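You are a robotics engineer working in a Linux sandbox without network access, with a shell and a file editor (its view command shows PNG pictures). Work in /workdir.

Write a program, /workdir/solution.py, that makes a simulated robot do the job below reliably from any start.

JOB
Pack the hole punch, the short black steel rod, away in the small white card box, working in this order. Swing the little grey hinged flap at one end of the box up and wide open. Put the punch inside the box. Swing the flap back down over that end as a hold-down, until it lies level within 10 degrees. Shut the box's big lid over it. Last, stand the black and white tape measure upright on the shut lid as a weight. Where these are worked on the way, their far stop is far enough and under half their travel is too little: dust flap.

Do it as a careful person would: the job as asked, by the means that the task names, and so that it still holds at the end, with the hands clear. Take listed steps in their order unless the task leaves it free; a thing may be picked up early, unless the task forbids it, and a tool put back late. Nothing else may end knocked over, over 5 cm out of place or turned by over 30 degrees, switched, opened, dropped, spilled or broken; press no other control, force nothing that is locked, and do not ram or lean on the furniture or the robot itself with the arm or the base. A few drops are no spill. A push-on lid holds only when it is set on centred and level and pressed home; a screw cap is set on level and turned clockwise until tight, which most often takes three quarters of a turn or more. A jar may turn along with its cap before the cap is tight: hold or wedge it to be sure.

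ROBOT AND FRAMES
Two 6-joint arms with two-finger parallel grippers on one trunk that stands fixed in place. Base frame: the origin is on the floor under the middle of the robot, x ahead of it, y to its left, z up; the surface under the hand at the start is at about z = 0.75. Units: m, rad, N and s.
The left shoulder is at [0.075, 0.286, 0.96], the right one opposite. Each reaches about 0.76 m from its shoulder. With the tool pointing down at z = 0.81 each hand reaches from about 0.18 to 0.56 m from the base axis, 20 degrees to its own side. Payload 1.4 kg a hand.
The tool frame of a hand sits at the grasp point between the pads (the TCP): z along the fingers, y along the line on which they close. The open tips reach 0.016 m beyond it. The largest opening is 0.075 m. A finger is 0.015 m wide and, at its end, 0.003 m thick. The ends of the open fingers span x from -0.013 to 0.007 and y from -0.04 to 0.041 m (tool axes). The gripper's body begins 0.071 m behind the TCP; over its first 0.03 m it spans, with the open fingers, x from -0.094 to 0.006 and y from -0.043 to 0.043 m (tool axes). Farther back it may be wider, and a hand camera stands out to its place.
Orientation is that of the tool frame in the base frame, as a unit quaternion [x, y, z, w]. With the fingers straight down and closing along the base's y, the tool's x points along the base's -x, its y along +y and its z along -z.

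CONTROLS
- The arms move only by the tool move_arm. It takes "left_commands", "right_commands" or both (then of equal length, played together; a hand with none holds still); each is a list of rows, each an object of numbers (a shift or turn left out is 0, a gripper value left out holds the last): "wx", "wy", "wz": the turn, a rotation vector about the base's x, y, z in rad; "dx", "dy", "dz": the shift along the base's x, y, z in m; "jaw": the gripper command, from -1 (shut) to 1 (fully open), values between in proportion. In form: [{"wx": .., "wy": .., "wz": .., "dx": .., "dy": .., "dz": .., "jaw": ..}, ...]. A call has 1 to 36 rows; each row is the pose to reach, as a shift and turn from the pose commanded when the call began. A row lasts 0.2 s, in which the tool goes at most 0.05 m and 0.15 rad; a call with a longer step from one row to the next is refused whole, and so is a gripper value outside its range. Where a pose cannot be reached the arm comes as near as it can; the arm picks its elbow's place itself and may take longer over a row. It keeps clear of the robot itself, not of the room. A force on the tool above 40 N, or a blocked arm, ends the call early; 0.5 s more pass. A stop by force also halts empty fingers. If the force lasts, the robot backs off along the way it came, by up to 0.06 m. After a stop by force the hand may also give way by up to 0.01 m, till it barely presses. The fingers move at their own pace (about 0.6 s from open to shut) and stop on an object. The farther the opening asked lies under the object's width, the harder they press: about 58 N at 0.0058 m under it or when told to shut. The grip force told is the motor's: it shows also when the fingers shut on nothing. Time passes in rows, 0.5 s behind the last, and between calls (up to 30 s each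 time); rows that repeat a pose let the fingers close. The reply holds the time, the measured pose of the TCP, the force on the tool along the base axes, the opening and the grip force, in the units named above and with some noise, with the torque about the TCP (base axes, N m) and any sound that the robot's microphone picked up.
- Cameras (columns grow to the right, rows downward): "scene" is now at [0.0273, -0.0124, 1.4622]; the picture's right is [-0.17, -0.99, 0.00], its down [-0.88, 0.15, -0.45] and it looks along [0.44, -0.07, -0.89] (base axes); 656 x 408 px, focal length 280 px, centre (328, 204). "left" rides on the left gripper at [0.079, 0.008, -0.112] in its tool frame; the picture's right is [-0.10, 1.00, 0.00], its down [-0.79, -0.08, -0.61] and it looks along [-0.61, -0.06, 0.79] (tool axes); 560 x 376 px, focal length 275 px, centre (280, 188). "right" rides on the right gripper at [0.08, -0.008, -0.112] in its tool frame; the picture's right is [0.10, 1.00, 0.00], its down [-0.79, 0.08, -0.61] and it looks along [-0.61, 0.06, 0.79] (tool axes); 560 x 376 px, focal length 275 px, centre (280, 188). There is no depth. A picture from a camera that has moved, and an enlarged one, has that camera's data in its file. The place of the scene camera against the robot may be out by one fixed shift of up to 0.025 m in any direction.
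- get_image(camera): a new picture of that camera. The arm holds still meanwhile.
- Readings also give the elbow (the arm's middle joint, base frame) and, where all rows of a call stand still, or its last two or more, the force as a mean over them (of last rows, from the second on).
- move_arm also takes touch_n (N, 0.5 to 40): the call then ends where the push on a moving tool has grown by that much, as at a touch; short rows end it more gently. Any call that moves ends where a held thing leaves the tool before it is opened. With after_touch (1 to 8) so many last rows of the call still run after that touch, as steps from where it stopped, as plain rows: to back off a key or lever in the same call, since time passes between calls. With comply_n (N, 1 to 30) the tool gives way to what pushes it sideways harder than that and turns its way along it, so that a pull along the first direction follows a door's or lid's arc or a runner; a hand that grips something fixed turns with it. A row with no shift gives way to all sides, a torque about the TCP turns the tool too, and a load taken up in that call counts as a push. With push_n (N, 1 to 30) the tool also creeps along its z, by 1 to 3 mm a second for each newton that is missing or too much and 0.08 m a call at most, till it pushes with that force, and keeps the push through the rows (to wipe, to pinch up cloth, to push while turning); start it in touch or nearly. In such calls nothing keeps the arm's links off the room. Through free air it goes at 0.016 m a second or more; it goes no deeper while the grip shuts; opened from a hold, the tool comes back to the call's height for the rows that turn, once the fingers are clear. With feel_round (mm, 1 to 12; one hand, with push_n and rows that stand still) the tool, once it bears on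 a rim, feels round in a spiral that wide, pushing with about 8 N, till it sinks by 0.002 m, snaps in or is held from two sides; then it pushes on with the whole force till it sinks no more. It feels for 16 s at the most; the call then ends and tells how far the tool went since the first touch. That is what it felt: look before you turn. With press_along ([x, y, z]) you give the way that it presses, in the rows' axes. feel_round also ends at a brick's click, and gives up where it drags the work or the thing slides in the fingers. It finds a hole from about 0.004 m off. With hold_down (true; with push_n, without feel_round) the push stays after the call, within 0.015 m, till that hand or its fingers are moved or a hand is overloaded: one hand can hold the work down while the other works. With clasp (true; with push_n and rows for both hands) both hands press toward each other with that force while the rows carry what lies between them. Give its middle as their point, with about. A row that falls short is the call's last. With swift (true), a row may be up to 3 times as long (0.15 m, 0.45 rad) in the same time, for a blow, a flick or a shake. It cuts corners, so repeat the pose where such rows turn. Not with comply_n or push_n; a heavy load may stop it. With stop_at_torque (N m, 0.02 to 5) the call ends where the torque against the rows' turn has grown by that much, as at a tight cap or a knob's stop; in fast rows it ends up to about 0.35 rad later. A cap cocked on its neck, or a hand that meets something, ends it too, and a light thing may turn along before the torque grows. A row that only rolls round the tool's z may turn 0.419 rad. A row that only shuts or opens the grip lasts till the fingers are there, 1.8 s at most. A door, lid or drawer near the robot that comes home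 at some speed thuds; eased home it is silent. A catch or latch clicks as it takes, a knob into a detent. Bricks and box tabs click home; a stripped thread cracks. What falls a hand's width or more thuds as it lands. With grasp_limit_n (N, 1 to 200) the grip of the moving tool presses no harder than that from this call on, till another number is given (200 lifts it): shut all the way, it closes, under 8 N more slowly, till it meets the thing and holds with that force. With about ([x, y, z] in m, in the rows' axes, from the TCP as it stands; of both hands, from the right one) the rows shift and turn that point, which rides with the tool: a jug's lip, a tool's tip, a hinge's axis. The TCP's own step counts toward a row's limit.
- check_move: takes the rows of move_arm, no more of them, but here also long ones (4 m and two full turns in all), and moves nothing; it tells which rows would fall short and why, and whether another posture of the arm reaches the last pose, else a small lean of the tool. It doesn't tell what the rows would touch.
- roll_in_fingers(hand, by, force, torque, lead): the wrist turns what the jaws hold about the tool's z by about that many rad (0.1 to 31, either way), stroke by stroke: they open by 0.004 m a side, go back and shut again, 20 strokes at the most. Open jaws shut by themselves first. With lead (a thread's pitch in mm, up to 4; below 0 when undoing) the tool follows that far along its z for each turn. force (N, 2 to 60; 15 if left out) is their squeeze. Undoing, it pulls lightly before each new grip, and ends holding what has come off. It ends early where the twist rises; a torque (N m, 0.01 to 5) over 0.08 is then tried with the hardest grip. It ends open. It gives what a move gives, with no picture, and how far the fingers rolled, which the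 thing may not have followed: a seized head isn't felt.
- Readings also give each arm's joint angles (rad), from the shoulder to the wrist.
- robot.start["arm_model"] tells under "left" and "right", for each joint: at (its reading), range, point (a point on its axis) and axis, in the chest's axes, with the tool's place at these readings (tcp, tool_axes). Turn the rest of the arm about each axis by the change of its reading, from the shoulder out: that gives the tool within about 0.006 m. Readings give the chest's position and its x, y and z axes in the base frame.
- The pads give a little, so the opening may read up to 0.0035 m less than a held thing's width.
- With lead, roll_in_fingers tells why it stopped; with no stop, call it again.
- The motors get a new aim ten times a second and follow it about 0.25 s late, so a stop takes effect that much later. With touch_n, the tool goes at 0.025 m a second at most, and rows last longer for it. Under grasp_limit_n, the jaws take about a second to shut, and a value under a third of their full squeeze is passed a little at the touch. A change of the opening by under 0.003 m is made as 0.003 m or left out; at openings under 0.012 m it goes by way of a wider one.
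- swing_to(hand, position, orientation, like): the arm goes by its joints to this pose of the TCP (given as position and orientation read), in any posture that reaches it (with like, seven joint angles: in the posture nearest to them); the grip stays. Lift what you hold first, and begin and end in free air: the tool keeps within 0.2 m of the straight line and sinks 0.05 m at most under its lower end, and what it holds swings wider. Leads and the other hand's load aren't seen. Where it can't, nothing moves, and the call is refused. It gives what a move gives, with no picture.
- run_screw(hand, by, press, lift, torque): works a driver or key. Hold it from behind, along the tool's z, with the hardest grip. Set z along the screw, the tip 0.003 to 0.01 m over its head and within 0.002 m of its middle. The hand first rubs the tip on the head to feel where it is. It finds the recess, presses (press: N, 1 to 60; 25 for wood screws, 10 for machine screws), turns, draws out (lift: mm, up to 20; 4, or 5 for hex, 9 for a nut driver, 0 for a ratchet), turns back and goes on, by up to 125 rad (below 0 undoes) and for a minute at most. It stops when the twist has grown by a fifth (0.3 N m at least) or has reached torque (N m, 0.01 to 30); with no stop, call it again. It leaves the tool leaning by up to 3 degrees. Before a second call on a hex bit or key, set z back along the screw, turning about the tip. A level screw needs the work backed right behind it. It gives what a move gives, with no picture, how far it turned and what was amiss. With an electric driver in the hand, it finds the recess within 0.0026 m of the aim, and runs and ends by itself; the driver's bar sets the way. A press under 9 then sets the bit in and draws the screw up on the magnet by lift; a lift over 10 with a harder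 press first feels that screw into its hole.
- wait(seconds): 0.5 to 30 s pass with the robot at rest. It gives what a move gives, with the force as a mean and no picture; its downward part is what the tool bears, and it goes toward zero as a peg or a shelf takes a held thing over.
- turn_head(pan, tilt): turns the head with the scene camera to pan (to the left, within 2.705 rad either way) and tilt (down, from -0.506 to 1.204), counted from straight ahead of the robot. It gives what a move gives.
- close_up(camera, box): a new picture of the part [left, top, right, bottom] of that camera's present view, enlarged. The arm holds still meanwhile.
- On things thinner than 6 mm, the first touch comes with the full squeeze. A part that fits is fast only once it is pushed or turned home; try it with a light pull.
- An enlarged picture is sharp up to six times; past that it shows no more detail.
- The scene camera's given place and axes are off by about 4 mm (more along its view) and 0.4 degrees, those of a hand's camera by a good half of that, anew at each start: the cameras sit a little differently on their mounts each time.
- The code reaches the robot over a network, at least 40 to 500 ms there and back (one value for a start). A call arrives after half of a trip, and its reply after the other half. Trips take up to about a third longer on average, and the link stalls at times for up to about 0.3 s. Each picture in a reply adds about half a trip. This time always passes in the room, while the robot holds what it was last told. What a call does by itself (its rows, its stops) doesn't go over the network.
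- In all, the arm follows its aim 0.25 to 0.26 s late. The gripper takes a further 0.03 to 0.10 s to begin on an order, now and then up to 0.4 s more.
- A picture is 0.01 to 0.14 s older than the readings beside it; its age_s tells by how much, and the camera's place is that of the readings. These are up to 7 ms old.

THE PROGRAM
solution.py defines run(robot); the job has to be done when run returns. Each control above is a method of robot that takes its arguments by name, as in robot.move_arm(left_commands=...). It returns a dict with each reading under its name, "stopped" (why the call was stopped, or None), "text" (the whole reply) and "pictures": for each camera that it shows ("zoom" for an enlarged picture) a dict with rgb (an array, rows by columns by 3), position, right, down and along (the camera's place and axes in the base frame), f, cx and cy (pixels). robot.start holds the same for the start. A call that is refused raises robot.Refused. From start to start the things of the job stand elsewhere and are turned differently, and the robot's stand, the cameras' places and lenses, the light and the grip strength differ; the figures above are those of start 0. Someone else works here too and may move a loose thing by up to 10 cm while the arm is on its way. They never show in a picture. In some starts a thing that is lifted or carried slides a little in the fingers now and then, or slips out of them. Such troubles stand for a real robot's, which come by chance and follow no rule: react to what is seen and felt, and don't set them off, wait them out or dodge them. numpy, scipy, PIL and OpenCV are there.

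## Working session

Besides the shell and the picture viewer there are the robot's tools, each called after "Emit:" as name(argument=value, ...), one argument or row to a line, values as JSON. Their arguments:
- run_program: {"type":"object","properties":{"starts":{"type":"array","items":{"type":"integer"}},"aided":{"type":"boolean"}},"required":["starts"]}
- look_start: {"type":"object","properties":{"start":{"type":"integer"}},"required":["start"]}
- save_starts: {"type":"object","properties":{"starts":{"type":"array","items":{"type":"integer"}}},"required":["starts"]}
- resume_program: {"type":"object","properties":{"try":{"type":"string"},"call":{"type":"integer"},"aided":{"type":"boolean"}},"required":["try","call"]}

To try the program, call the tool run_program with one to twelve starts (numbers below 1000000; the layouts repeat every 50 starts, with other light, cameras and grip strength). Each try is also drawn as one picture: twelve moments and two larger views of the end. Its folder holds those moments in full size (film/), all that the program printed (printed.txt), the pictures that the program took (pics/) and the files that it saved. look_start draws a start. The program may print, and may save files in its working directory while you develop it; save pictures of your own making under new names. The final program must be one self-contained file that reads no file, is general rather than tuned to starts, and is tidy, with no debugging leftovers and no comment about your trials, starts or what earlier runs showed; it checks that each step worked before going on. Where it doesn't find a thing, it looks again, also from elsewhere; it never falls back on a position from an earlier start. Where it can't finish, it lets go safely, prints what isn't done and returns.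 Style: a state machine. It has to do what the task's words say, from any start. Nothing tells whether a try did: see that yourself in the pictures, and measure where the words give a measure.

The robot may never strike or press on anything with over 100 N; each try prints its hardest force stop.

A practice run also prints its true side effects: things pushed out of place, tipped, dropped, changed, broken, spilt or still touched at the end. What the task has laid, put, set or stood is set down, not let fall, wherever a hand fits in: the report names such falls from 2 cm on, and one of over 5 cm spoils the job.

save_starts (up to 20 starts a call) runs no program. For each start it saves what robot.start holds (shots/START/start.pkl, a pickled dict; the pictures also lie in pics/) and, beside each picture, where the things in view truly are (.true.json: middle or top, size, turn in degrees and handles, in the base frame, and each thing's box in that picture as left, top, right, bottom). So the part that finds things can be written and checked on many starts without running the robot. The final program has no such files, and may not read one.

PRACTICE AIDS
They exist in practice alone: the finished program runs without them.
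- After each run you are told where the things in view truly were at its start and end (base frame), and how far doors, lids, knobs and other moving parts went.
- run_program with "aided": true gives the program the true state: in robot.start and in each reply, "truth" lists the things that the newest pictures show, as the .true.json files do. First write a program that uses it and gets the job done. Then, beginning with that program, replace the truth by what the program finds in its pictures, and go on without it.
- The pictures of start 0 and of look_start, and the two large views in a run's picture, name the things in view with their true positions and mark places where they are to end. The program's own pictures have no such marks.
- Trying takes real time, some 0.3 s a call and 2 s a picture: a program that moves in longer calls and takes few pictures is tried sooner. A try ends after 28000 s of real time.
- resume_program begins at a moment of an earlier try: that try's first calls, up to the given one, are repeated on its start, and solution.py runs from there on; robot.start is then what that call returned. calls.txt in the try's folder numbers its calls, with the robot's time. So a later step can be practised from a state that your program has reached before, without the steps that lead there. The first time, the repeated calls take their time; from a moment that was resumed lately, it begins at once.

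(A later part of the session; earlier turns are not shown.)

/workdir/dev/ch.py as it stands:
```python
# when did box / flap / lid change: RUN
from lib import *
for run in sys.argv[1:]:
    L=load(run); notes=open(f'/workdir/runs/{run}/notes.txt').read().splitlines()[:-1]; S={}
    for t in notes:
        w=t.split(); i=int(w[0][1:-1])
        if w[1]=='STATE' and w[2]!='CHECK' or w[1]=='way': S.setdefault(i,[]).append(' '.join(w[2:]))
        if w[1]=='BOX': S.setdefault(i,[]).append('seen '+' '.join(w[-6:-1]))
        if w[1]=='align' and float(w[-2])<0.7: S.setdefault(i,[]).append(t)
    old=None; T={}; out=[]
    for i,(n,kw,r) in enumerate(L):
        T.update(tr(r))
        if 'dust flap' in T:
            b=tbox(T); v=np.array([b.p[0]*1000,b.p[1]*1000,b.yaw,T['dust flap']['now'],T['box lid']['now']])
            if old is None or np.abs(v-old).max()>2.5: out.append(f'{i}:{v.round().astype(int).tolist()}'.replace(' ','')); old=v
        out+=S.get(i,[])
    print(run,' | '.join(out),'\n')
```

```bash
cd /workdir && python3 dev/ok.py 025; python3 dev/ch.py 025_start216 025_start207 025_start200 | tail -60; cat dev/final.sh; ls; ls runs 2>/dev/null | tail -5
```

```text
025_start153 ROPLBCCSTU al0.66 bs0.89 w0.67 box10 punch[3,11,10] f-5.0 l-0.0 tape[2,-1,99] t1
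025_start162 RO!OPLBCCSTU al0.71 bs0.87 w0.82 box10 punch[2,6,10] f-5.0 l-0.0 tape[2,1,99] t1 [30] OPEN_FLAP: the right arm stopped: stopped in row 8 (right hand): the held thing left 
025_start200 R!ROPLBCSTU al0.82 bs0.96 w0.85 box43 punch[1,-3,10] f-5.0 l-0.0 tape[-2,2,99] t1 [10] RAISE_FLAP: the left hand does not see the thing where it was
025_start201 ROPLBCSTU al0.7 bs0.92 w0.9 box4 punch[5,-1,10] f-5.0 l-0.0 tape[0,1,99] t1
025_start205 ROPL!PLBCSTU al0.77 bs0.88 w0.72 box7 punch[4,5,10] f-1.8 l-0.0 tape[2,3,99] t1 [62] LAY_PUNCH: the right arm stopped: stopped in row 4 (right hand): the held thing left 
025_start207 ROPLBCSTU al0.79 bs0.89 w0.75 box20 punch[-5,5,10] f-5.0 l-0.0 tape[1,2,99] t1
025_start209 ROPLBCSTU al0.78 bs0.92 w0.91 box13 punch[4,0,10] f-5.0 l-0.0 tape[0,-3,99] t1
025_start213 ROPLBCSTU al0.69 bs0.9 w0.66 box12 punch[1,3,10] f-5.0 l-0.0 tape[2,3,99] t1
025_start216 ROPLBCSTU al0.66 bs0.81 w0.74 box25 punch[-1,6,10] f-5.0 l-0.0 tape[1,3,99] t1
025_start218 ROPLBCSTU al0.86 bs0.92 w0.63 box7 punch[-2,14,10] f-5.0 l-0.0 tape[3,1,99] t1
025_start222 ROPLBCSTU al0.68 bs0.91 w0.91 box10 punch[2,5,10] f-5.0 l-0.0 tape[3,0,99] t1
025_start234 ROPL!PLBCSTU al0.78 bs0.88 w0.8 box13 punch[4,4,10] f-5.0 l-0.0 tape[3,1,99] t1 [56] LAY_PUNCH: the right arm stopped: stopped in row 1 (right hand): the held thing left 
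025_start216 0:[473,91,-83,0,110] | START | seen flap 1 lid 110 0.85 | RAISE_FLAP | left 1.0 0.0 | 16:[475,87,-83,58,110] | seen flap 58 lid 110 0.84 | OPEN_FLAP | right 0.94 0.06 | 30:[475,82,-82,61,110] | 31:[478,87,-81,127,110] | 32:[478,88,-81,130,110] | seen flap 130 lid 110 0.81 | FIND_PUNCH | TAKE_PUNCH | left 0.95 0.02 | LAY_PUNCH | seen flap 130 lid 110 0.82 | RETURN_FLAP | right 0.94 0.06 | [93]   align right [-0.5 -0.2 -0.4] [ 0.1 -0.   0. ] 0.66 0.54 | 98:[479,83,-81,130,110] | 99:[479,73,-81,68,110] | 100:[480,72,-80,57,110] | seen flap 58 lid 110 0.85 | PRESS_FLAP | left 1.0 0.0 | 112:[484,70,-79,-5,110] | seen flap -5 lid 112 0.86 | SHUT_LID | left 0.74 0.26 | [120]   align left [ 0.4  2.7 -0.7] [-0.1 -0.2  0.2] 0.68 0.33 | 123:[484,70,-79,-5,22] | 124:[484,69,-79,-5,0] | seen flap None lid 0 0.98 | TAKE_TAPE | left 1.0 0.0 | STAND_TAPE | left 0.01 0.01 | seen flap None lid 0 0.9 

025_start207 0:[383,22,-73,0,110] | START | seen flap -2 lid 110 0.92 | RAISE_FLAP | left 1.0 0.0 | 15:[385,20,-73,60,110] | seen flap 58 lid 110 0.91 | OPEN_FLAP | right 0.98 0.02 | 30:[386,24,-72,122,110] | 31:[386,24,-72,126,110] | seen flap 127 lid 110 0.89 | FIND_PUNCH | TAKE_PUNCH | left 0.75 0.25 | LAY_PUNCH | seen flap 127 lid 110 0.89 | RETURN_FLAP | right 0.98 0.02 | 95:[387,23,-72,130,110] | 96:[390,6,-71,62,110] | 97:[391,5,-70,54,110] | seen flap 55 lid 110 0.91 | PRESS_FLAP | left 1.0 0.0 | 108:[392,4,-70,-5,110] | seen flap -5 lid 110 0.92 | SHUT_LID | left 0.91 0.09 | 118:[392,4,-70,-5,18] | 119:[392,4,-70,-5,0] | seen flap None lid 0 0.97 | TAKE_TAPE | left 1.0 0.0 | STAND_TAPE | left 0.0 0.0 | seen flap None lid 0 0.92 

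025_start200 0:[424,-9,-162,0,110] | START | seen flap 1 lid 112 0.96 | RAISE_FLAP | left 1.0 0.0 | 9:[422,-4,-162,0,110] | 10:[405,42,-157,0,110] | RECOVER | seen flap 4 lid 110 0.98 | RAISE_FLAP | left 1.0 0.0 | 21:[402,41,-156,70,110] | seen flap 70 lid 110 0.98 | OPEN_FLAP | left 0.98 0.02 | 32:[401,39,-156,128,110] | seen flap 130 lid 110 0.97 | FIND_PUNCH | TAKE_PUNCH | right 1.0 0.0 | LAY_PUNCH | seen flap 130 lid 110 0.98 | RETURN_FLAP | left 0.98 0.02 | 88:[398,38,-156,66,110] | 89:[398,38,-156,54,110] | seen flap 52 lid 110 0.98 | PRESS_FLAP | left 1.0 0.0 | 102:[410,30,-155,-5,110] | seen flap -2 lid 110 0.98 | SHUT_LID | right 0.85 0.15 | 112:[409,31,-156,-5,22] | 113:[409,31,-156,-5,0] | seen flap None lid 0 0.98 | TAKE_TAPE | left 1.0 0.0 | STAND_TAPE | left 0.0 0.0 | seen flap None lid 0 0.98 

#!/bin/bash
cd /workdir; python3 - <<'PY'
import glob,re
s='\n\n\n'.join(open(f).read().strip('\n') for f in sorted(glob.glob('src/[a-y]_*.py')))+'\n'
s=re.sub(r"^ *print\(' .*\n",'',s,flags=re.M)
open('solution.py','w').write(s)
PY
python3 -m py_compile solution.py
__pycache__
dev
pics
runs
shots
solution.py
src
start0
025_start213
025_start216
025_start218
025_start222
025_start234
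```

```bash
cd /workdir && dev/final.sh && wc -l solution.py && awk 'length>120' solution.py; grep -n "print\|truth\|open(\|pickle\|import" solution.py; sed -n 1,420p solution.py
```

```text
1613 solution.py
9:from collections import Counter, namedtuple
10:from contextlib import suppress
11:from enum import Enum, auto
12:from functools import lru_cache, partial
13:from itertools import product
15:import cv2
16:import numpy as np
17:from scipy.spatial import cKDTree
18:from scipy.spatial.transform import Rotation
1352:                print(f"{state.name}: {setback}")
1471:            print("The box slides away instead of its lid shutting.")
1545:        print("Not done:", "; ".join(STEPS[self.steps_done:]))
"""Pack the hole punch into the card box and weigh its lid down with the tape measure.

A state machine (class Job) works through the steps.  Things are found by fitting
polygon models to edges in the pictures: the head camera tells where they are and
whether a step has worked, and a hand's camera tells where they truly lie against
that hand's fingers just before it touches them.  Units are metres and radians,
except where a name or a comment says degrees.
"""
from collections import Counter, namedtuple
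from contextlib import suppress
from enum import Enum, auto
from functools import lru_cache, partial
from itertools import product

import cv2
import numpy as np
from scipy.spatial import cKDTree
from scipy.spatial.transform import Rotation

TABLE_Z = 0.75
X, Y, Z = np.eye(3)


# ------------------------------------------------------------------ geometry

def unit(v):
    return v / np.maximum(np.linalg.norm(v, axis=-1, keepdims=True), 1e-12)


def from_rotvec(v):
    return Rotation.from_rotvec(v).as_matrix()


def to_rotvec(matrix):
    return Rotation.from_matrix(matrix).as_rotvec()


def turn(axis, degrees):
    return from_rotvec(np.radians(degrees) * axis)


class Pose:
    """A rigid placement: rotation matrix R and position p."""

    def __init__(self, R, p):
        self.R, self.p = np.array(R, float), np.array(p, float)

    def __call__(self, points):
        return np.asarray(points) @ self.R.T + self.p

    def __matmul__(self, other):
        return Pose(self.R @ other.R, self(other.p))

    def inverse(self):
        return Pose(self.R.T, -self.p @ self.R)

    def shifted(self, shift):
        return Pose(self.R, self.p + shift)

    def towards(self, other, part):
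        return Pose(from_rotvec(part * to_rotvec(other.R @ self.R.T)) @ self.R,
                    self.p + part * (other.p - self.p))

    def apart(self, other):
        """Distance and angle to another pose."""
        return np.linalg.norm(other.p - self.p), np.linalg.norm(to_rotvec(other.R @ self.R.T))

    @property
    def yaw(self):
        """Heading of the x axis in degrees."""
        return np.degrees(np.arctan2(self.R[1, 0], self.R[0, 0]))


def upright(yaw, position):
    return Pose(turn(Z, yaw), position)


# ------------------------------------------------------------------ models of the things

# Surface tones, and the kind of picture edge that lies between two of them
# (the first of a pair is the brighter or the warmer one).
GROUND, PRINT, CASE, STEEL, BURR, OUTSIDE, INSIDE, FLAP, WHITE, LIP = range(10)
BRIGHT, WARM, FAINT, RIDGE, SEAM = range(5)
EDGE_KINDS = {**dict.fromkeys(product((OUTSIDE, INSIDE, FLAP, WHITE, LIP), (GROUND, PRINT, CASE, STEEL)), BRIGHT),
              **dict.fromkeys(product((CASE, STEEL), (GROUND,)), WARM),
              **dict.fromkeys(product((OUTSIDE, INSIDE, WHITE, LIP), (FLAP,)), FAINT),
              **dict.fromkeys(product((WHITE, LIP), (OUTSIDE, INSIDE)), SEAM),
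              (GROUND, BURR): BRIGHT, (WHITE, LIP): SEAM, (OUTSIDE, INSIDE): RIDGE}


class Contour:
    """Points on a model's visible edges, with the edges' directions and kinds."""

    def __init__(self, points, tangents, kinds, tones):
        self.points, self.tangents, self.kinds, self.tones = points, tangents, kinds, tones

    def __getitem__(self, chosen):
        return Contour(self.points[chosen], self.tangents[chosen], self.kinds[chosen], self.tones[chosen])

    def __len__(self):
        return len(self.kinds)

    def beside(self, *tones):
        return self[np.isin(self.tones, tones).any(axis=1)]


class Model:
    """Convex flat faces, each given as (corners, tone) or (corners, front tone, back tone)."""

    def __init__(self, faces, spacing):
        polygons = [np.array(face[0], float) for face in faces]
        self.tones = np.array([(face[1], face[-1]) for face in faces])
        self.normals = np.array([unit(np.cross(p[1] - p[0], p[2] - p[1])) for p in polygons])
        self.offsets = np.array([n @ p[0] for n, p in zip(self.normals, polygons)])
        sizes = [len(p) for p in polygons]
        self.first_side = np.cumsum([0] + sizes[:-1])
        self.face_of_side = np.repeat(np.arange(len(faces)), sizes)
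        self.corners = np.vstack(polygons)
        ends = np.vstack([np.roll(p, -1, axis=0) for p in polygons])
        self.inward = np.cross(self.normals[self.face_of_side], ends - self.corners)
        self.inward_offsets = np.sum(self.inward * self.corners, axis=1)
        self.centre = (self.corners.min(axis=0) + self.corners.max(axis=0)) / 2
        self.radius = np.linalg.norm(self.corners - self.centre, axis=1).max()
        _, single = np.unique(np.round(self.corners + ends, 5), axis=0, return_index=True)
        points, tangents = [], []
        for a, b in zip(self.corners[single], ends[single]):
            count = max(1, round(np.linalg.norm(b - a) / spacing))
            points.extend(a + (b - a) * (k + 0.5) / count for k in range(count))
            tangents.extend([unit(b - a)] * count)
        self.points, self.tangents = np.array(points), np.array(tangents)
        self.remembered = {}

    def tones_seen(self, eye, targets):
        """The tone that the eye sees in the direction of each target."""
        rays = targets - eye
        facing = rays @ self.normals.T
        depth = (self.offsets - self.normals @ eye) / np.where(np.abs(facing) < 1e-9, 1e-9, facing)
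        inset = depth[:, self.face_of_side] * (rays @ self.inward.T) + (self.inward @ eye - self.inward_offsets)
        hit = np.logical_and.reduceat(inset >= 0, self.first_side, axis=1) & (depth > 0)
        nearest = np.where(hit, depth, np.inf).argmin(axis=1)
        back = (facing[np.arange(len(rays)), nearest] > 0).astype(int)
        return np.where(hit.any(axis=1), self.tones[nearest, back], GROUND)

    def contour(self, eye):
        """The edges seen from eye (model frame), less those of slivers, directed by their brighter side."""
        across = 0.0003 * unit(np.cross(self.points - eye, self.tangents))
        left, right = self.tones_seen(eye, self.points + across), self.tones_seen(eye, self.points - across)
        kinds, signs = np.full(len(left), -1), np.ones(len(left))
        for (high, low), kind in EDGE_KINDS.items():
            reverse = (left == low) & (right == high)
            kinds[((left == high) & (right == low)) | reverse] = kind
            signs[reverse] = -1
        edges = np.flatnonzero(kinds >= 0)
        for side, tones in ((4, left), (-4, right)):
            edges = edges[self.tones_seen(eye, self.points[edges] + side * across[edges]) == tones[edges]]
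        return Contour(self.points, self.tangents * signs[:, None], kinds, np.c_[left, right])[edges]

    def rough_contour(self, eye):
        """A thinned contour of the strong edges, shared between nearby viewpoints."""
        way = eye - self.centre
        key = (*np.round(unit(way) * 9).astype(int), round(2 * np.log(np.linalg.norm(way))))
        if key not in self.remembered:
            contour = self.contour(eye)
            contour = contour[contour.kinds <= WARM]
            self.remembered[key] = contour[::max(1, len(contour) // 70)]
        return self.remembered[key]


# The box's frame: origin under its middle, x towards the flap's end, y towards the lid's hinge.
HALF_LENGTH, HALF_WIDTH, RIM = 0.070, 0.045, 0.062
FLOOR, LID_TOP = 0.003, 0.065
FLAP_LENGTH, LID_LENGTH = 0.032, 0.0903
LIP_LENGTH, LIP_BEND = 0.020, 35.5
# The tape measure's frame: origin under its middle, y across its flat sides.
TAPE_LENGTH, TAPE_THICKNESS, HUB = 0.072, 0.032, 0.0318 * Z
# The punch's frame: origin in its middle, x towards its point.
PUNCH_LENGTH, PUNCH_RADIUS = 0.095, 0.0055


def flap_frame(degrees):
    """At the flap's hinge; the flap lies along -x."""
    return Pose(turn(Y, degrees), (HALF_LENGTH, 0, RIM))


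def lid_frame(degrees):
    """At the lid's hinge; the lid lies along -y."""
    return Pose(turn(X, -degrees), (0, HALF_WIDTH, RIM))


def lip_frame(degrees):
    """At the fold along the lid's free edge; the lip lies along -y."""
    return lid_frame(degrees) @ Pose(turn(X, LIP_BEND), (0, -LID_LENGTH, 0))


def box_faces(flap, lid):
    """The box with its flap and lid at these angles (degrees); None leaves the part out."""
    a, b = HALF_LENGTH, HALF_WIDTH
    foot = np.array([(a, b, 0), (-a, b, 0), (-a, -b, 0), (a, -b, 0)])
    faces = [(foot, INSIDE)]
    for p, q in zip(foot, np.roll(foot, -1, axis=0)):
        faces.append(([p, q, q + RIM * Z, p + RIM * Z], OUTSIDE, INSIDE))
    faces.append(([(-a - 0.0002, y, z) for y, z in
                   ((-0.031, 0.014), (0.031, 0.014), (0.031, 0.046), (-0.031, 0.046))], PRINT))
    if flap is not None:
        outline = [(0, -0.041, 0), (0, 0.041, 0), (-FLAP_LENGTH, 0.0375, 0), (-FLAP_LENGTH, -0.029, 0)]
        faces.append((flap_frame(flap)(outline), FLAP))
    if lid is not None:
        outline = [(a, 0, 0), (-a, 0, 0), (-a, -LID_LENGTH, 0), (a, -LID_LENGTH, 0)]
        faces.append((lid_frame(lid)(outline), WHITE))
        half = [(0.068, 0, 0), (0.067, -0.6 * LIP_LENGTH, 0), (0.060, -LIP_LENGTH, 0)]
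        faces.append((lip_frame(lid)(half + [(-x, y, z) for x, y, z in half[::-1]]), LIP))
    return faces


@lru_cache(maxsize=None)
def box_model(flap, lid):
    return Model(box_faces(flap, lid), 0.004)


def moved(faces, pose):
    return [(pose(corners), *tones) for corners, *tones in faces]


def band(ring, other, tone):
    """The faces that join two rings of corners."""
    return [([ring[k - 1], ring[k], other[k], other[k - 1]], tone) for k in range(len(ring))]


def tape_faces():
    def at(shape, y):
        return [(x, y, z) for x, z in shape]

    def oblong(half_width, low, high):
        return [(-half_width, low), (half_width, low), (half_width, high), (-half_width, high)]

    radius, half, proud = 0.034, 0.0156, 0.0188
    outline = [(radius * np.cos(t), HUB[2] + radius * np.sin(t)) for t in np.linspace(0, np.pi, 11)]
    outline += [(-0.034, 0), (0.036, 0)]
    disc = [(0.0268 * np.cos(t) - 0.0014, 0.0336 + 0.0268 * np.sin(t)) for t in np.arange(18) * np.pi / 9]
    faces = band(at(outline, half), at(outline, -half), CASE)
    for side in (1, -1):
        faces += [(at(outline, side * half), CASE), (at(disc, side * proud), WHITE)]
        faces += band(at(disc, side * half), at(disc, side * proud), WHITE)
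    clip, label = at(oblong(0.011, 0.013, 0.057), proud + 0.0005), at(oblong(0.019, 0.023, 0.044), -proud - 0.0002)
    seat = Pose(turn(Y, 39), HUB)
    button = np.array([(0.010 * np.cos(t), 0.009 * np.sin(t), 0) for t in (np.arange(8) + 0.5) * np.pi / 4])
    top = seat(button + 0.0375 * Z)
    return faces + [(clip, PRINT), (label, PRINT), (top, WHITE)] + band(top, seat(button + 0.032 * Z), WHITE)


def punch_faces():
    def ring(x, radius):
        return [(x, radius * np.cos(t), radius * np.sin(t)) for t in np.arange(10) * np.pi / 5]

    end = PUNCH_LENGTH / 2
    rings = [ring(-end, 0.008), ring(0.003 - end, 0.0088), ring(0.005 - end, 0.005), ring(0.018, 0.005),
             ring(end - 0.003, 0.002), ring(end, 0.002)]
    faces = [(rings[0], BURR), (rings[-1], WHITE)]
    for near, far, tone in zip(rings, rings[1:], (BURR, BURR, STEEL, STEEL, WHITE)):
        faces += band(near, far, tone)
    return faces


# The tape measure on its foot and on either side: models, each with its pose over the spot under its hub.
RESTS = [upright(0, (0, 0, 0))] + [Pose(R, TAPE_THICKNESS / 2 * Z - R @ HUB) for R in (turn(X, 90), turn(X, -90))]
TAPES = {Model(moved(tape_faces(), rest), 0.004): rest for rest in RESTS}
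STANDING_TAPE = next(iter(TAPES))
PUNCH = Model(punch_faces(), 0.003)


# ------------------------------------------------------------------ finding models in pictures

class View:
    """A picture with its camera: log brightness, warmth of colour, and which pixels count."""

    def __init__(self, rgb, camera, f, centre, usable=None):
        self.rgb, self.camera, self.f, self.centre = rgb, camera, f, np.array(centre, float)
        self.usable = np.ones(rgb.shape[:2], np.uint8) if usable is None else usable
        self.grey = rgb.astype(np.float32).mean(axis=2)
        smooth = cv2.GaussianBlur(rgb.astype(np.float32), (0, 0), 0.9)
        cast = np.median((smooth[::4, ::4] + 1) / (smooth[::4, ::4] + 1).mean(axis=2, keepdims=True), axis=(0, 1))
        logs = np.log(smooth / cast + 15)
        self.warmth = logs[..., 0] - (logs[..., 1] + logs[..., 2]) / 2

    @classmethod
    def of(cls, picture):
        axes = np.column_stack([picture["right"], picture["down"], picture["along"]])
        camera = Pose(from_rotvec(to_rotvec(axes)), picture["position"])
        return cls(np.asarray(picture["rgb"]), camera, picture["f"], (picture["cx"] - 0.5, picture["cy"] - 0.5))

    def pixels(self, points):
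        local = (points - self.camera.p) @ self.camera.R
        return self.centre + self.f * local[..., :2] / np.maximum(local[..., 2:], 0.005)

    def depth(self, point):
        return (point - self.camera.p) @ self.camera.R[:, 2]

    def eye(self, pose):
        return (self.camera.p - pose.p) @ pose.R

    def hide(self, points, margin=5):
        """Leave out the part of the picture that the hull of these points covers."""
        hull = cv2.convexHull(np.clip(self.pixels(points), -8000, 8000).astype(np.int32))
        cv2.fillConvexPoly(self.usable, hull, 0)
        cv2.polylines(self.usable, [hull], True, 0, 2 * margin + 1)

    def counts(self, pixels):
        return sample(self.usable, pixels[None], cv2.BORDER_CONSTANT)[0] > 0

    def redrawn(self, axes, point, pixel_size, half_size):
        """What a camera with other axes would see from the same place, around a point."""
        local = (point - self.camera.p) @ axes
        f = local[2] / pixel_size
        half = np.ceil(np.broadcast_to(half_size, 2) / pixel_size).astype(int)
        centre = half - f * local[:2] / local[2]
        warp = lens(f, centre) @ axes.T @ self.camera.R @ np.linalg.inv(lens(self.f, self.centre))
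        shrink = pixel_size * self.f / self.depth(point)
        rgb = cv2.GaussianBlur(self.rgb, (0, 0), 0.4 * shrink) if shrink > 1.2 else self.rgb
        size = tuple(int(n) for n in 2 * half)
        return View(cv2.warpPerspective(rgb.astype(np.float32), warp, size, borderMode=cv2.BORDER_REPLICATE),
                    Pose(axes, self.camera.p), f, centre, cv2.warpPerspective(self.usable, warp, size))

    def outline(self, contour, pose):
        """Pixels of a contour, and their normals towards the brighter side."""
        pixels = self.pixels(pose(contour.points))
        along = unit(self.pixels(pose(contour.points + 1e-4 * contour.tangents)) - pixels)
        return pixels, np.c_[-along[:, 1], along[:, 0]]

    def edge_maps(self):
        """Per strong kind of edge and per direction, how near each pixel is to such an edge."""
        maps = np.zeros((2, 16, *self.grey.shape), np.float32)
        brightness = np.log(cv2.GaussianBlur(self.grey, (0, 0), 0.7) + 15)
        for kind, channel, typical in ((BRIGHT, brightness, 0.10), (WARM, self.warmth, 0.010)):
            gx, gy = (cv2.Sobel(channel, -1, *order, scale=1 / 8) for order in ((1, 0), (0, 1)))
            size = np.hypot(gx, gy) + 1e-9
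            strength = size ** 2 / (size ** 2 + typical ** 2)
            for k, angle in enumerate(np.arange(16) * np.pi / 8):
                agreement = np.maximum((gx * float(np.cos(angle)) + gy * float(np.sin(angle))) / size, 0) ** 6
                spread = cv2.GaussianBlur(cv2.dilate(strength * agreement, np.ones((3, 3))), (0, 0), 0.8)
                maps[kind, k] = np.where(self.usable > 0, spread, 0.3)
            maps[kind] -= 0.8 * cv2.blur(maps[kind].mean(axis=0) * self.usable, (15, 15))
        maps[WARM] = np.maximum(maps[WARM], 2 * np.roll(maps[BRIGHT], 8, axis=0) - 0.9)
        return maps

    def edge_profiles(self, contour, pixels, normals, reach):
        """Offsets along the normals, and how much it looks like each point's edge at each."""
        offsets = np.arange(-reach - 2, reach + 2.01, 0.5)
        grid = pixels[:, None] + offsets[:, None] * normals[:, None]
        aside = np.c_[normals[:, 1], -normals[:, 0]][:, None]
        grey, warmth = (np.mean([sample(channel, grid + k * aside) for k in (-1.2, 0, 1.2)], axis=0)
                        for channel in (self.grey, self.warmth))
        level = cv2.dilate(grey, np.ones((1, 21)))[:, 4:-4] + 15
        step = (grey[:, 6:-2] - grey[:, 2:-6]) / level
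        lasting = np.minimum(step, (grey[:, 8:] - grey[:, :-8]) / level)
        tint = warmth[:, 7:-1] - warmth[:, 1:-7]
        ridge = (grey[:, 4:-4] - np.maximum(grey[:, 8:], grey[:, :-8])) / level
        groove = (np.minimum(grey[:, 8:], grey[:, :-8]) - grey[:, 4:-4]) / level
        seam = np.maximum.reduce([np.abs(step), ridge, groove]).clip(max=0.12)
        answers = np.array([lasting / 0.12, np.maximum(tint / 0.022, -lasting / 0.1 - 1.5),
                            np.abs(step) / 0.06 + tint / 0.04, ridge / 0.04, seam / 0.05])
        return offsets[4:-4], np.maximum(answers[contour.kinds, np.arange(len(contour))], 0)

    def support(self, contour, pose, reach=1.5):
        """For each point of a contour that is in view, how well the picture bears it out (0 to 1)."""
        if len(contour):
            pixels, normals = self.outline(contour, pose)
            seen = self.counts(pixels)
            if seen.any():
                best = self.edge_profiles(contour[seen], pixels[seen], normals[seen], reach)[1].max(axis=1)
                return best ** 2 / (best ** 2 + 0.5)
        return np.zeros(0)


def lens(f, centre):
    return np.array([[f, 0, centre[0]], [0, f, centre[1]], [0, 0, 1]])


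def sample(channel, pixels, border=cv2.BORDER_REPLICATE):
    return cv2.remap(channel, pixels.astype(np.float32), None, cv2.INTER_LINEAR, borderMode=border)


class Fit:
    """A model's pose in a picture.

    seen is the share of its edges that are in view, found the share of those that the picture bears out, and
    evidence their surplus over the missing ones.  score is like found, but forgives weak edges lost in glare.
    """

    def __init__(self, view, model, pose):
        contour = model.contour(view.eye(pose))
        support, strong = view.support(contour, pose), view.support(contour[contour.kinds <= WARM], pose)
        fewest = max(0.3 * len(contour), 1)
        self.view, self.model, self.pose = view, model, pose
        self.seen = len(support) / max(len(contour), 1)
        self.found = support.sum() / max(len(support), fewest)
        self.evidence = (support - 0.5).sum()
        self.score = max(self.found, strong.sum() / max(len(strong), fewest))


def scan(view, guesses, reach, keep):
    """Slide each (model, pose) over the picture by up to reach pixels; give the best few."""
    maps = view.edge_maps()
    windows = np.lib.stride_tricks.sliding_window_view(maps, (2 * reach + 1,) * 2, axis=(2, 3))
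    found = []
    for model, pose in guesses:
        contour = model.rough_contour(view.eye(pose))
        pixels, normals = view.outline(contour, pose)
        corner = np.round(pixels).astype(int) - reach
        inside = ((corner >= 0) & (corner < windows.shape[3:1:-1])).all(axis=1)
        bins = np.round(np.arctan2(normals[:, 1], normals[:, 0]) * 8 / np.pi).astype(int) % 16
        total = windows[contour.kinds[inside], bins[inside], corner[inside, 1], corner[inside, 0]].sum(axis=0)
        row, column = np.unravel_index(total.argmax(), total.shape)
        shift = np.array([column - reach, row - reach, 0]) * view.depth(pose(model.centre)) / view.f
        found.append((total.max() / max(len(contour), 1), model, pose.shifted(view.camera.R @ shift)))
    best = []
    for _, model, pose in sorted(found, key=lambda entry: -entry[0]):
        if all(model is not other or np.any(np.array(pose.apart(place)) > (0.02, 0.4)) for other, place in best):
            best.append((model, pose))
            if len(best) == keep:
                break
```

```bash
cd /workdir && sed -n 420,820p solution.py
```

```text
                break
    return best


def refine(view, model, pose, slack, expected=None, reaches=(8, 6, 4, 3, 2, 2)):
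    """Pull a model onto the picture's edges.

    slack gives how far the pose may stray from the expected one: three shifts
    and three turns (degrees) about the base's axes.
    """
    expected = expected or pose
    stiffness = np.diag(1 / np.r_[slack[:3], np.radians(slack[3:])] ** 2)
    for reach in reaches:
        contour = model.contour(view.eye(pose))
        if len(contour) < 12:
            break
        pixels, normals = view.outline(contour, pose)
        offsets, answers = view.edge_profiles(contour, pixels, normals, reach)
        answers *= sample(view.usable, pixels[:, None] + offsets[:, None] * normals[:, None], cv2.BORDER_CONSTANT)
        peak = (answers * np.exp(-0.5 * (offsets / reach) ** 2)).argmax(axis=1)
        near = answers ** 4 * (np.abs(offsets - offsets[peak, None]) <= 1.5)
        misses = near @ offsets / (near.sum(axis=1) + 1e-9)
        strength = answers[np.arange(len(peak)), peak] ** 2
        trust = strength / (strength + 1) * np.where(contour.kinds == WARM, 0.3, 0.6)
        points, pivot = pose(contour.points), pose(model.centre)
        nudges = [X, Y, Z] + [np.cross(axis, points - pivot) for axis in (X, Y, Z)]
        slopes = np.column_stack([np.sum((view.pixels(points + 1e-5 * n) - pixels) * normals, axis=1) / 1e-5
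                                  for n in nudges])
        stray = np.r_[pivot - expected(model.centre), to_rotvec(pose.R @ expected.R.T)]
        step = np.zeros(6)
        for width in (reach, reach / 2, reach / 3):
            weighted = slopes.T * trust / (1 + ((misses - slopes @ step) / width) ** 2) ** 2
            step = np.linalg.solve(weighted @ slopes + stiffness, weighted @ misses - stiffness @ stray)
        spin = from_rotvec(step[3:])
        pose = Pose(spin @ pose.R, pivot + step[:3] + spin @ (pose.p - pivot))
    return Fit(view, model, pose)


def distinct(fits, least=(0.005, 0.1)):
    """The fits, best first, without those within some distance and angle of a better one."""
    kept = []
    for fit in sorted(fits, key=lambda fit: -fit.evidence):
        if all(np.greater(fit.pose.apart(other.pose), least).any() for other in kept):
            kept.append(fit)
    return kept


LOOKING_DOWN = np.column_stack([-Y, -X, -Z])
ON_TABLE = (0.03, 0.03, 0.0005, 0.2, 0.2, 20)
STEADY = (0.01, 0.01, 0.006, 0.3, 0.3, 5)


def search_level(view, models, middle, half_size, yaws, pixel_size, keep):
    """Likely places of a thing that stands level within half_size (x, y) of middle."""
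    cell = 0.08
    spans = [cell * np.arange(-n, n + 1) for n in np.ceil(np.array(half_size) / cell - 0.5)]
    border = cell / 2 + max(model.radius for model in models) + 0.04
    plan = view.redrawn(LOOKING_DOWN, middle + models[0].centre[2] * Z, pixel_size,
                        np.array([spans[1][-1], spans[0][-1]]) + border)
    turns = [turn(Z, yaw) for yaw in yaws]
    guesses = [(model, Pose(R, middle + (dx, dy, 0))) for model, R, dx, dy in product(models, turns, *spans)]
    return scan(plan, guesses, int(cell / 2 / pixel_size) + 1, keep)


# How far a thing may be from where a hand expects it: across and along the view, in yaw and in tilt (degrees).
Doubt = namedtuple("Doubt", "reach depths yaws slack")
FIRST_SIGHT = Doubt(0.045, (-0.02, -0.01, 0, 0.01, 0.02), (-6, 0, 6), (0.03, 0.03, 0.02, 3, 3, 4))
SECOND_SIGHT = Doubt(0.02, (-0.006, 0, 0.006), (0,), (0.006, 0.006, 0.004, 0.5, 0.5, 0.7))


def search_near(view, model, expected, doubt):
    """Fit a thing that a hand's camera sees about where it is expected."""
    middle = expected(model.centre)
    along = unit(middle - view.camera.p)
    right = unit(np.cross(view.camera.R[:, 1], along))
    pixel_size = model.radius / 45
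    aimed = view.redrawn(np.column_stack([right, np.cross(along, right), along]), middle, pixel_size,
                         1.3 * model.radius + doubt.reach)
    guesses = [(model, Pose(turn(Z, yaw) @ expected.R, expected.p + depth * along))
               for yaw, depth in product(doubt.yaws, doubt.depths)]
    starts = [expected] + [pose for _, pose in scan(aimed, guesses, int(doubt.reach / pixel_size), 3)]
    fitted = partial(refine, view, model, slack=doubt.slack, expected=expected, reaches=(16, 12, 9, 6, 4, 3, 2, 2))

    def likelihood(fit):
        tilt = np.degrees(to_rotvec(fit.pose.R @ expected.R.T)[:2])
        return fit.evidence + 120 * fit.found - 0.25 * tilt @ tilt

    best = max(map(fitted, starts), key=likelihood)
    for count, nudge in enumerate(np.random.default_rng(0).normal(size=(100, 6))):
        if count > 30 and best.score > 0.85:
            break
        R = from_rotvec(0.01 * doubt.slack[3] * nudge[3:]) @ (best.pose if count % 2 else expected).R
        start = Pose(R, best.pose(model.centre) - R @ model.centre + 0.004 * nudge[:3])
        best = max(best, fitted(start), key=likelihood)
    return best


# ------------------------------------------------------------------ the arm and its gripper

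WIDEST = 0.075  # The fingers' largest gap.
TIP = 0.016  # How far the fingers reach beyond the TCP.
LENS = (0.08, 0, -0.112)  # The hand's camera, in the tool frame.
DOWN = np.diag([-1.0, 1.0, -1.0])
BENDS = slice(1, 4)  # The joints that bend the arm in its upright plane.


class Linkage:
    """Closed-form kinematics of one arm, in the angles heading, shoulder, elbow, pitch, sway and roll."""

    def __init__(self, model, chest):
        used = [0, 1, 3, 4, 5, 6]
        points, axes = np.array(model["point"])[used] + chest, np.array(model["axis"])[used]
        tool = Pose(from_rotvec(to_rotvec(np.transpose(model["tool_axes"]))), np.add(model["tcp"], chest))
        wrist = points[5] + axes[5] * ((points[4] - points[5]) @ axes[5])
        self.wrist_in_tool = tool.inverse()(wrist)
        self.base = np.r_[points[0, :2], points[1, 2]]
        self.offset = np.linalg.norm(points[1] - self.base)
        self.lengths = np.linalg.norm(np.diff([*points[1:4], wrist], axis=0), axis=1)
        angles = self.angles(tool)
        across = turn(Z, np.degrees(angles[0])) @ Y
        senses = np.sign(np.sum(axes * [Z, across, across, across, np.cross(across, tool.R[:, 2]), tool.R[:, 2]], 1))
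        ends = np.array(model["range"])[used] - np.array(model["at"])[used, None]
        self.low, self.high = np.sort(angles[:, None] + senses[:, None] * ends, axis=1).T
        self.low[2] = max(self.low[2], 0.42)  # A nearly straight arm is far from where it is read.

    def angles(self, pose):
        """The posture for a tool pose; beyond reach, the elbow comes out straight."""
        upper, fore, hand = self.lengths
        wrist = pose(self.wrist_in_tool) - self.base
        heading = np.arctan2(wrist[1], wrist[0])
        cos, sin = np.cos(heading), np.sin(heading)
        axes = np.array([[cos, sin, 0], [-sin, cos, 0], [0, 0, 1]]) @ pose.R
        dip = np.arctan2(axes[0, 2], axes[2, 2]) % (2 * np.pi)
        out = np.hypot(wrist[0], wrist[1]) - self.offset - hand * np.sin(dip)
        up = wrist[2] - hand * np.cos(dip)
        elbow = np.arccos(np.clip((out ** 2 + up ** 2 - upper ** 2 - fore ** 2) / (2 * upper * fore), -1, 1))
        shoulder = np.arctan2(out, up) - np.arctan2(fore * np.sin(elbow), upper + fore * np.cos(elbow))
        return np.array([heading, shoulder, elbow, dip - shoulder - elbow,
                         -np.arcsin(np.clip(axes[1, 2], -1, 1)), np.arctan2(axes[1, 0], axes[1, 1])])

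    def pose(self, angles):
        heading, *bends, sway, roll = angles
        dips = np.cumsum(bends)
        plane = from_rotvec(heading * Z)
        wrist = self.base + plane @ (self.offset + self.lengths @ np.sin(dips), 0, self.lengths @ np.cos(dips))
        R = plane @ Rotation.from_euler("YXZ", (dips[-1], sway, roll)).as_matrix()
        return Pose(R, wrist - R @ self.wrist_in_tool)

    def nearest(self, pose):
        """The pose with every joint brought within its range."""
        return self.pose(np.clip(self.angles(pose), self.low + 0.04, self.high - 0.04))

    def leeway(self, pose, joints=slice(None)):
        """How far the nearest joint is from its end at this pose; negative when out of reach."""
        angles = self.angles(pose)
        room = np.minimum(angles - self.low, self.high - angles)
        return (room * (1, 1, 0.5, 1, 1, 1) - (0, 0.03, 0, 0.03, 0.3, 0.05))[joints].min()


def pointing(heading, lean=0.0, sway=0.0):
    """Tool orientation: fingers down, camera behind, tipped ahead by lean and to the left by sway (degrees)."""
    return turn(Z, heading) @ turn(X, sway) @ turn(Y, -lean) @ DOWN


def fingertips(R, place, aside=0.0):
    """The tool pose that has the fingers' ends, or the point aside of them along the tool's y, at a place."""
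    return Pose(R, place - R @ (0, aside, TIP))


def block(xs, ys, zs):
    return np.array(list(product(xs, ys, zs)), float)


def gripper_parts(gap):
    """Corners of convex pieces that enclose the gripper, in the tool frame."""
    parts = []
    sections = [(TIP, -0.008, 0.003), (-0.014, -0.036, 0.010), (-0.040, -0.064, 0.021),
                (-0.054, -0.094, 0.028), (-0.078, -0.094, 0.029)]
    for side in (1, -1):
        slices = [block((0.007, back), (side * gap / 2, side * (gap / 2 + thick)), (z,)) for z, back, thick in sections]
        parts += [np.vstack(slices[:2]), np.vstack(slices[1:3]), np.vstack(slices[2:])]
    return parts + [block((-0.094, 0.006), (-0.047, 0.047), (-0.068, -0.101)),
                    block((-0.080, -0.008), (-0.036, 0.036), (-0.101, -0.200)),
                    block((-0.020, 0.080), (-0.014, 0.014), (-0.115, -0.130)),
                    block((0.068, 0.104), (-0.022, 0.022), (-0.104, -0.140))]


class Bulk:
    """The room that a gripper takes up, along with the corners of what it holds (tool frame)."""

    WAYS = np.unique(np.round(unit(np.vstack([[way for way in product(range(-2, 3), repeat=3) if any(way)],
                                              block((0,), (1, -1), (0.23, 0.42))])), 6), axis=0).astype(np.float32)

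    def __init__(self, gap, *load):
        parts = gripper_parts(gap) + list(load)
        self.corners = np.vstack(parts)
        self.extents = np.array([(part @ self.WAYS.T).max(axis=0) for part in parts], np.float32)

    def underside(self, tool):
        return tool(self.corners)[:, 2].min()

    def trunk_clearance(self, tool):
        """About the distance to the robot's own crossbeam and to the shoulder posts that stand on it."""
        x, y, z = tool(self.corners).T
        beam = np.maximum(x - 0.170, z - 0.856)
        posts = np.maximum(np.hypot(x - 0.06, np.abs(y) - 0.3) - 0.062, z - 0.976)
        return min(beam.min(), posts.min())

    def clearance(self, tool, points, enough):
        """Distance to the nearest of some points, up to enough."""
        local = ((points - tool.p) @ tool.R).astype(np.float32)
        near = (local > self.corners.min(axis=0) - enough) & (local < self.corners.max(axis=0) + enough)
        along = self.WAYS @ local[near.all(axis=1)].T
        return min(float((along - extent[:, None]).max(axis=0).min(initial=enough)) for extent in self.extents)


def surface_points(faces, spacing=0.006):
    """Points along the edges of faces, and sparser ones across them."""
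    points = []
    for corners, *_ in faces:
        corners = np.array(corners, float)
        middle = corners.mean(axis=0)
        for scale, step in ((1, spacing), (0.7, 3 * spacing), (0.35, 3 * spacing)):
            ring = middle + scale * (corners - middle)
            for a, b in zip(ring, np.roll(ring, -1, axis=0)):
                points.append(np.linspace(a, b, int(np.linalg.norm(b - a) / step) + 1, endpoint=False))
    return np.vstack(points)


def with_shadows(points):
    """Some points and the room under them, which a hand cannot come down into."""
    dropped = np.vstack([points - drop * Z for drop in (0, 0.04, 0.08, 0.12)])
    return dropped[dropped[:, 2] > TABLE_Z]


@lru_cache(maxsize=None)
def box_points(flap, lid):
    return surface_points([face for face in box_faces(flap, lid) if face[1] not in (INSIDE, PRINT)])


# ------------------------------------------------------------------ moving and looking

TRAVEL, NEAR, CAREFUL, CREEP = 0.18, 0.12, 0.07, 0.03  # Speeds in m/s.
SAFE_Z = TABLE_Z + 0.19  # Above the open lid.


class Setback(Exception):
    """A step did not go as planned."""


class Link:
    """The robot, with its newest readings."""

    def __init__(self, robot):
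        self.robot, self.readings = robot, robot.start

    def call(self, control, **arguments):
        try:
            reply = getattr(self.robot, control)(**arguments)
        except self.robot.Refused as refusal:
            raise Setback(f"{control} was refused: {refusal}") from refusal
        if "left_position" in reply:
            self.readings = reply
        return reply


class Arm:
    """One arm.

    Poses are true ones: the readings' error as last seen (skew and shift) is taken out, and commands are
    given a trim against the soft joints' lag.  load has the corners of a held thing in the tool frame.
    """

    def __init__(self, link, side, rest):
        self.link, self.side, self.rest = link, side, rest
        start = link.robot.start
        self.linkage = Linkage(start["arm_model"][side], start["chest position"])
        self.command = self.reading
        self.skew, self.shift, self.trim = np.zeros((3, 3))
        self.load, self.largest_error, self.tried = None, 0.056, []

    @property
    def holding(self):
        return self.load is not None and self.gap > 0.004

    @property
    def reading(self):
        readings = self.link.readings
        return Pose(Rotation.from_quat(readings[f"{self.side}_orientation"]).as_matrix(),
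                    readings[f"{self.side}_position"])

    @property
    def gap(self):
        return self.link.readings[f"{self.side}_finger_gap"]

    @property
    def pose(self):
        return self.corrected(self.reading)

    @property
    def aim(self):
        return self.corrected(self.command.shifted(-self.trim))

    def ease(self, path):
        """Up to 1 for a path well within reach; less for one that this arm has tried before."""
        repeats = sum(np.less(path[0].apart(pose), (0.025, 0.2)).all() for pose in self.tried)
        return min(min(self.linkage.leeway(pose) for pose in path) / 0.16, 1) * 0.8 ** repeats

    def plane(self, pose):
        """The axes of the arm's own upright plane, in which its skew stays about the same."""
        return from_rotvec(self.linkage.angles(pose)[0] * Z)

    def corrected(self, pose):
        return Pose(from_rotvec(self.plane(pose) @ self.skew) @ pose.R, pose.p + self.shift)

    def as_command(self, pose):
        return Pose(from_rotvec(-self.plane(pose) @ self.skew) @ pose.R, pose.p - self.shift + self.trim)

    def learn(self, true_pose):
        """Take note of where the tool truly is."""
        self.shift = true_pose.p - self.reading.p
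        self.skew = to_rotvec(true_pose.R @ self.reading.R.T) @ self.plane(self.reading)

    def send(self, commands, gap=None, **options):
        """Play commanded poses, one to a row.  Gives the reason if the arm stopped early."""
        for first in range(0, len(commands), 24):
            batch, rows = commands[first:first + 24], []
            for pose in batch:
                change = np.r_[pose.p - self.command.p, to_rotvec(pose.R @ self.command.R.T)]
                rows.append(dict(zip(("dx", "dy", "dz", "wx", "wy", "wz"), change.tolist())))
                if gap is not None:
                    rows[-1]["jaw"] = float(np.clip(2 * gap / WIDEST - 1, -1, 1))
            reply = self.link.call("move_arm", **{f"{self.side}_commands": rows}, **options)
            reason = reply["stopped"] or next((key for key in reply if "out of reach" in key), None)
            self.command = self.reading if reason else batch[-1]
            if reason:
                self.trim = np.zeros(3)
                return reason
        return None

    def steps(self, path, speed):
        """Rows that pass along a path of true poses at an even speed."""
        poses = [self.command] + [self.within_reach(self.as_command(pose), margin=-0.02) for pose in path]
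        lengths = [max(np.divide(a.apart(b), (0.2 * speed, min(0.12, speed)))) + 1e-6 for a, b in zip(poses, poses[1:])]
        marks = np.r_[0, np.cumsum(lengths)]
        places = np.interp(np.linspace(0, marks[-1], int(marks[-1]) + 2)[1:-1], marks, np.arange(len(poses)))
        return [poses[int(k)].towards(poses[int(k) + 1], k % 1) for k in places] + [poses[-1]]

    def follow(self, path, speed=CAREFUL, gap=None):
        reason = self.send(self.steps(path, speed), gap)
        if reason:
            raise Setback(f"the {self.side} arm stopped: {reason}")

    def settle(self, target, within=0.003):
        """Work off the lag of the soft joints, in free air."""
        for _ in range(3):
            lag = target.p - self.pose.p
            if np.linalg.norm(lag) < within:
                break
            self.trim = np.clip(self.trim + 0.7 * lag, -0.025, 0.025)
            self.follow([target])

    def set_gap(self, gap):
        self.send([self.command] * 4, gap)

    def let_go(self, gap):
        self.load = None
        self.set_gap(gap)

    def lower(self, target):
        """Go down step by step to where something should be met, till the soft arm lags; then ease off."""
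        self.trim[2], free_lag = 0, 0.002
        for height in np.arange(0.02, -0.03, -0.004):
            self.follow([target.shifted(height * Z)], CREEP)
            lag = self.reading.p[2] - self.command.p[2]
            if self.pose.p[2] > target.p[2] + 0.01:
                free_lag = min(lag, 0.006)
            if lag > free_lag + 0.008:
                break
        self.follow([Pose(target.R, (*target.p[:2], self.pose.p[2]))])

    def within_reach(self, pose, pivot=None, margin=0.1):
        """The pose, tipped outwards about a point (else its TCP) as far as the wrist needs."""
        pivot = pose.p if pivot is None else pivot
        across, options = self.plane(pose) @ Y, []
        for lean in range(0, 62, 2):
            tip = turn(across, -lean)
            options.append(Pose(tip @ pose.R, pivot + tip @ (pose.p - pivot)))
            if self.linkage.leeway(options[-1], BENDS) > margin:
                break
        return max(options, key=lambda option: self.linkage.leeway(option, BENDS))

    def travel(self, goal, gap=None, obstacles=None):
        """Go to a pose: high above everything on the table, or low and over the given points."""
        bulk = Bulk(self.gap, self.load) if self.holding else Bulk(self.gap, *gripper_parts(WIDEST))

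        def is_clear(pose):
            if bulk.trunk_clearance(pose) < 0.015:
                return False
            if obstacles is None:
                return bulk.underside(pose) > SAFE_Z
```

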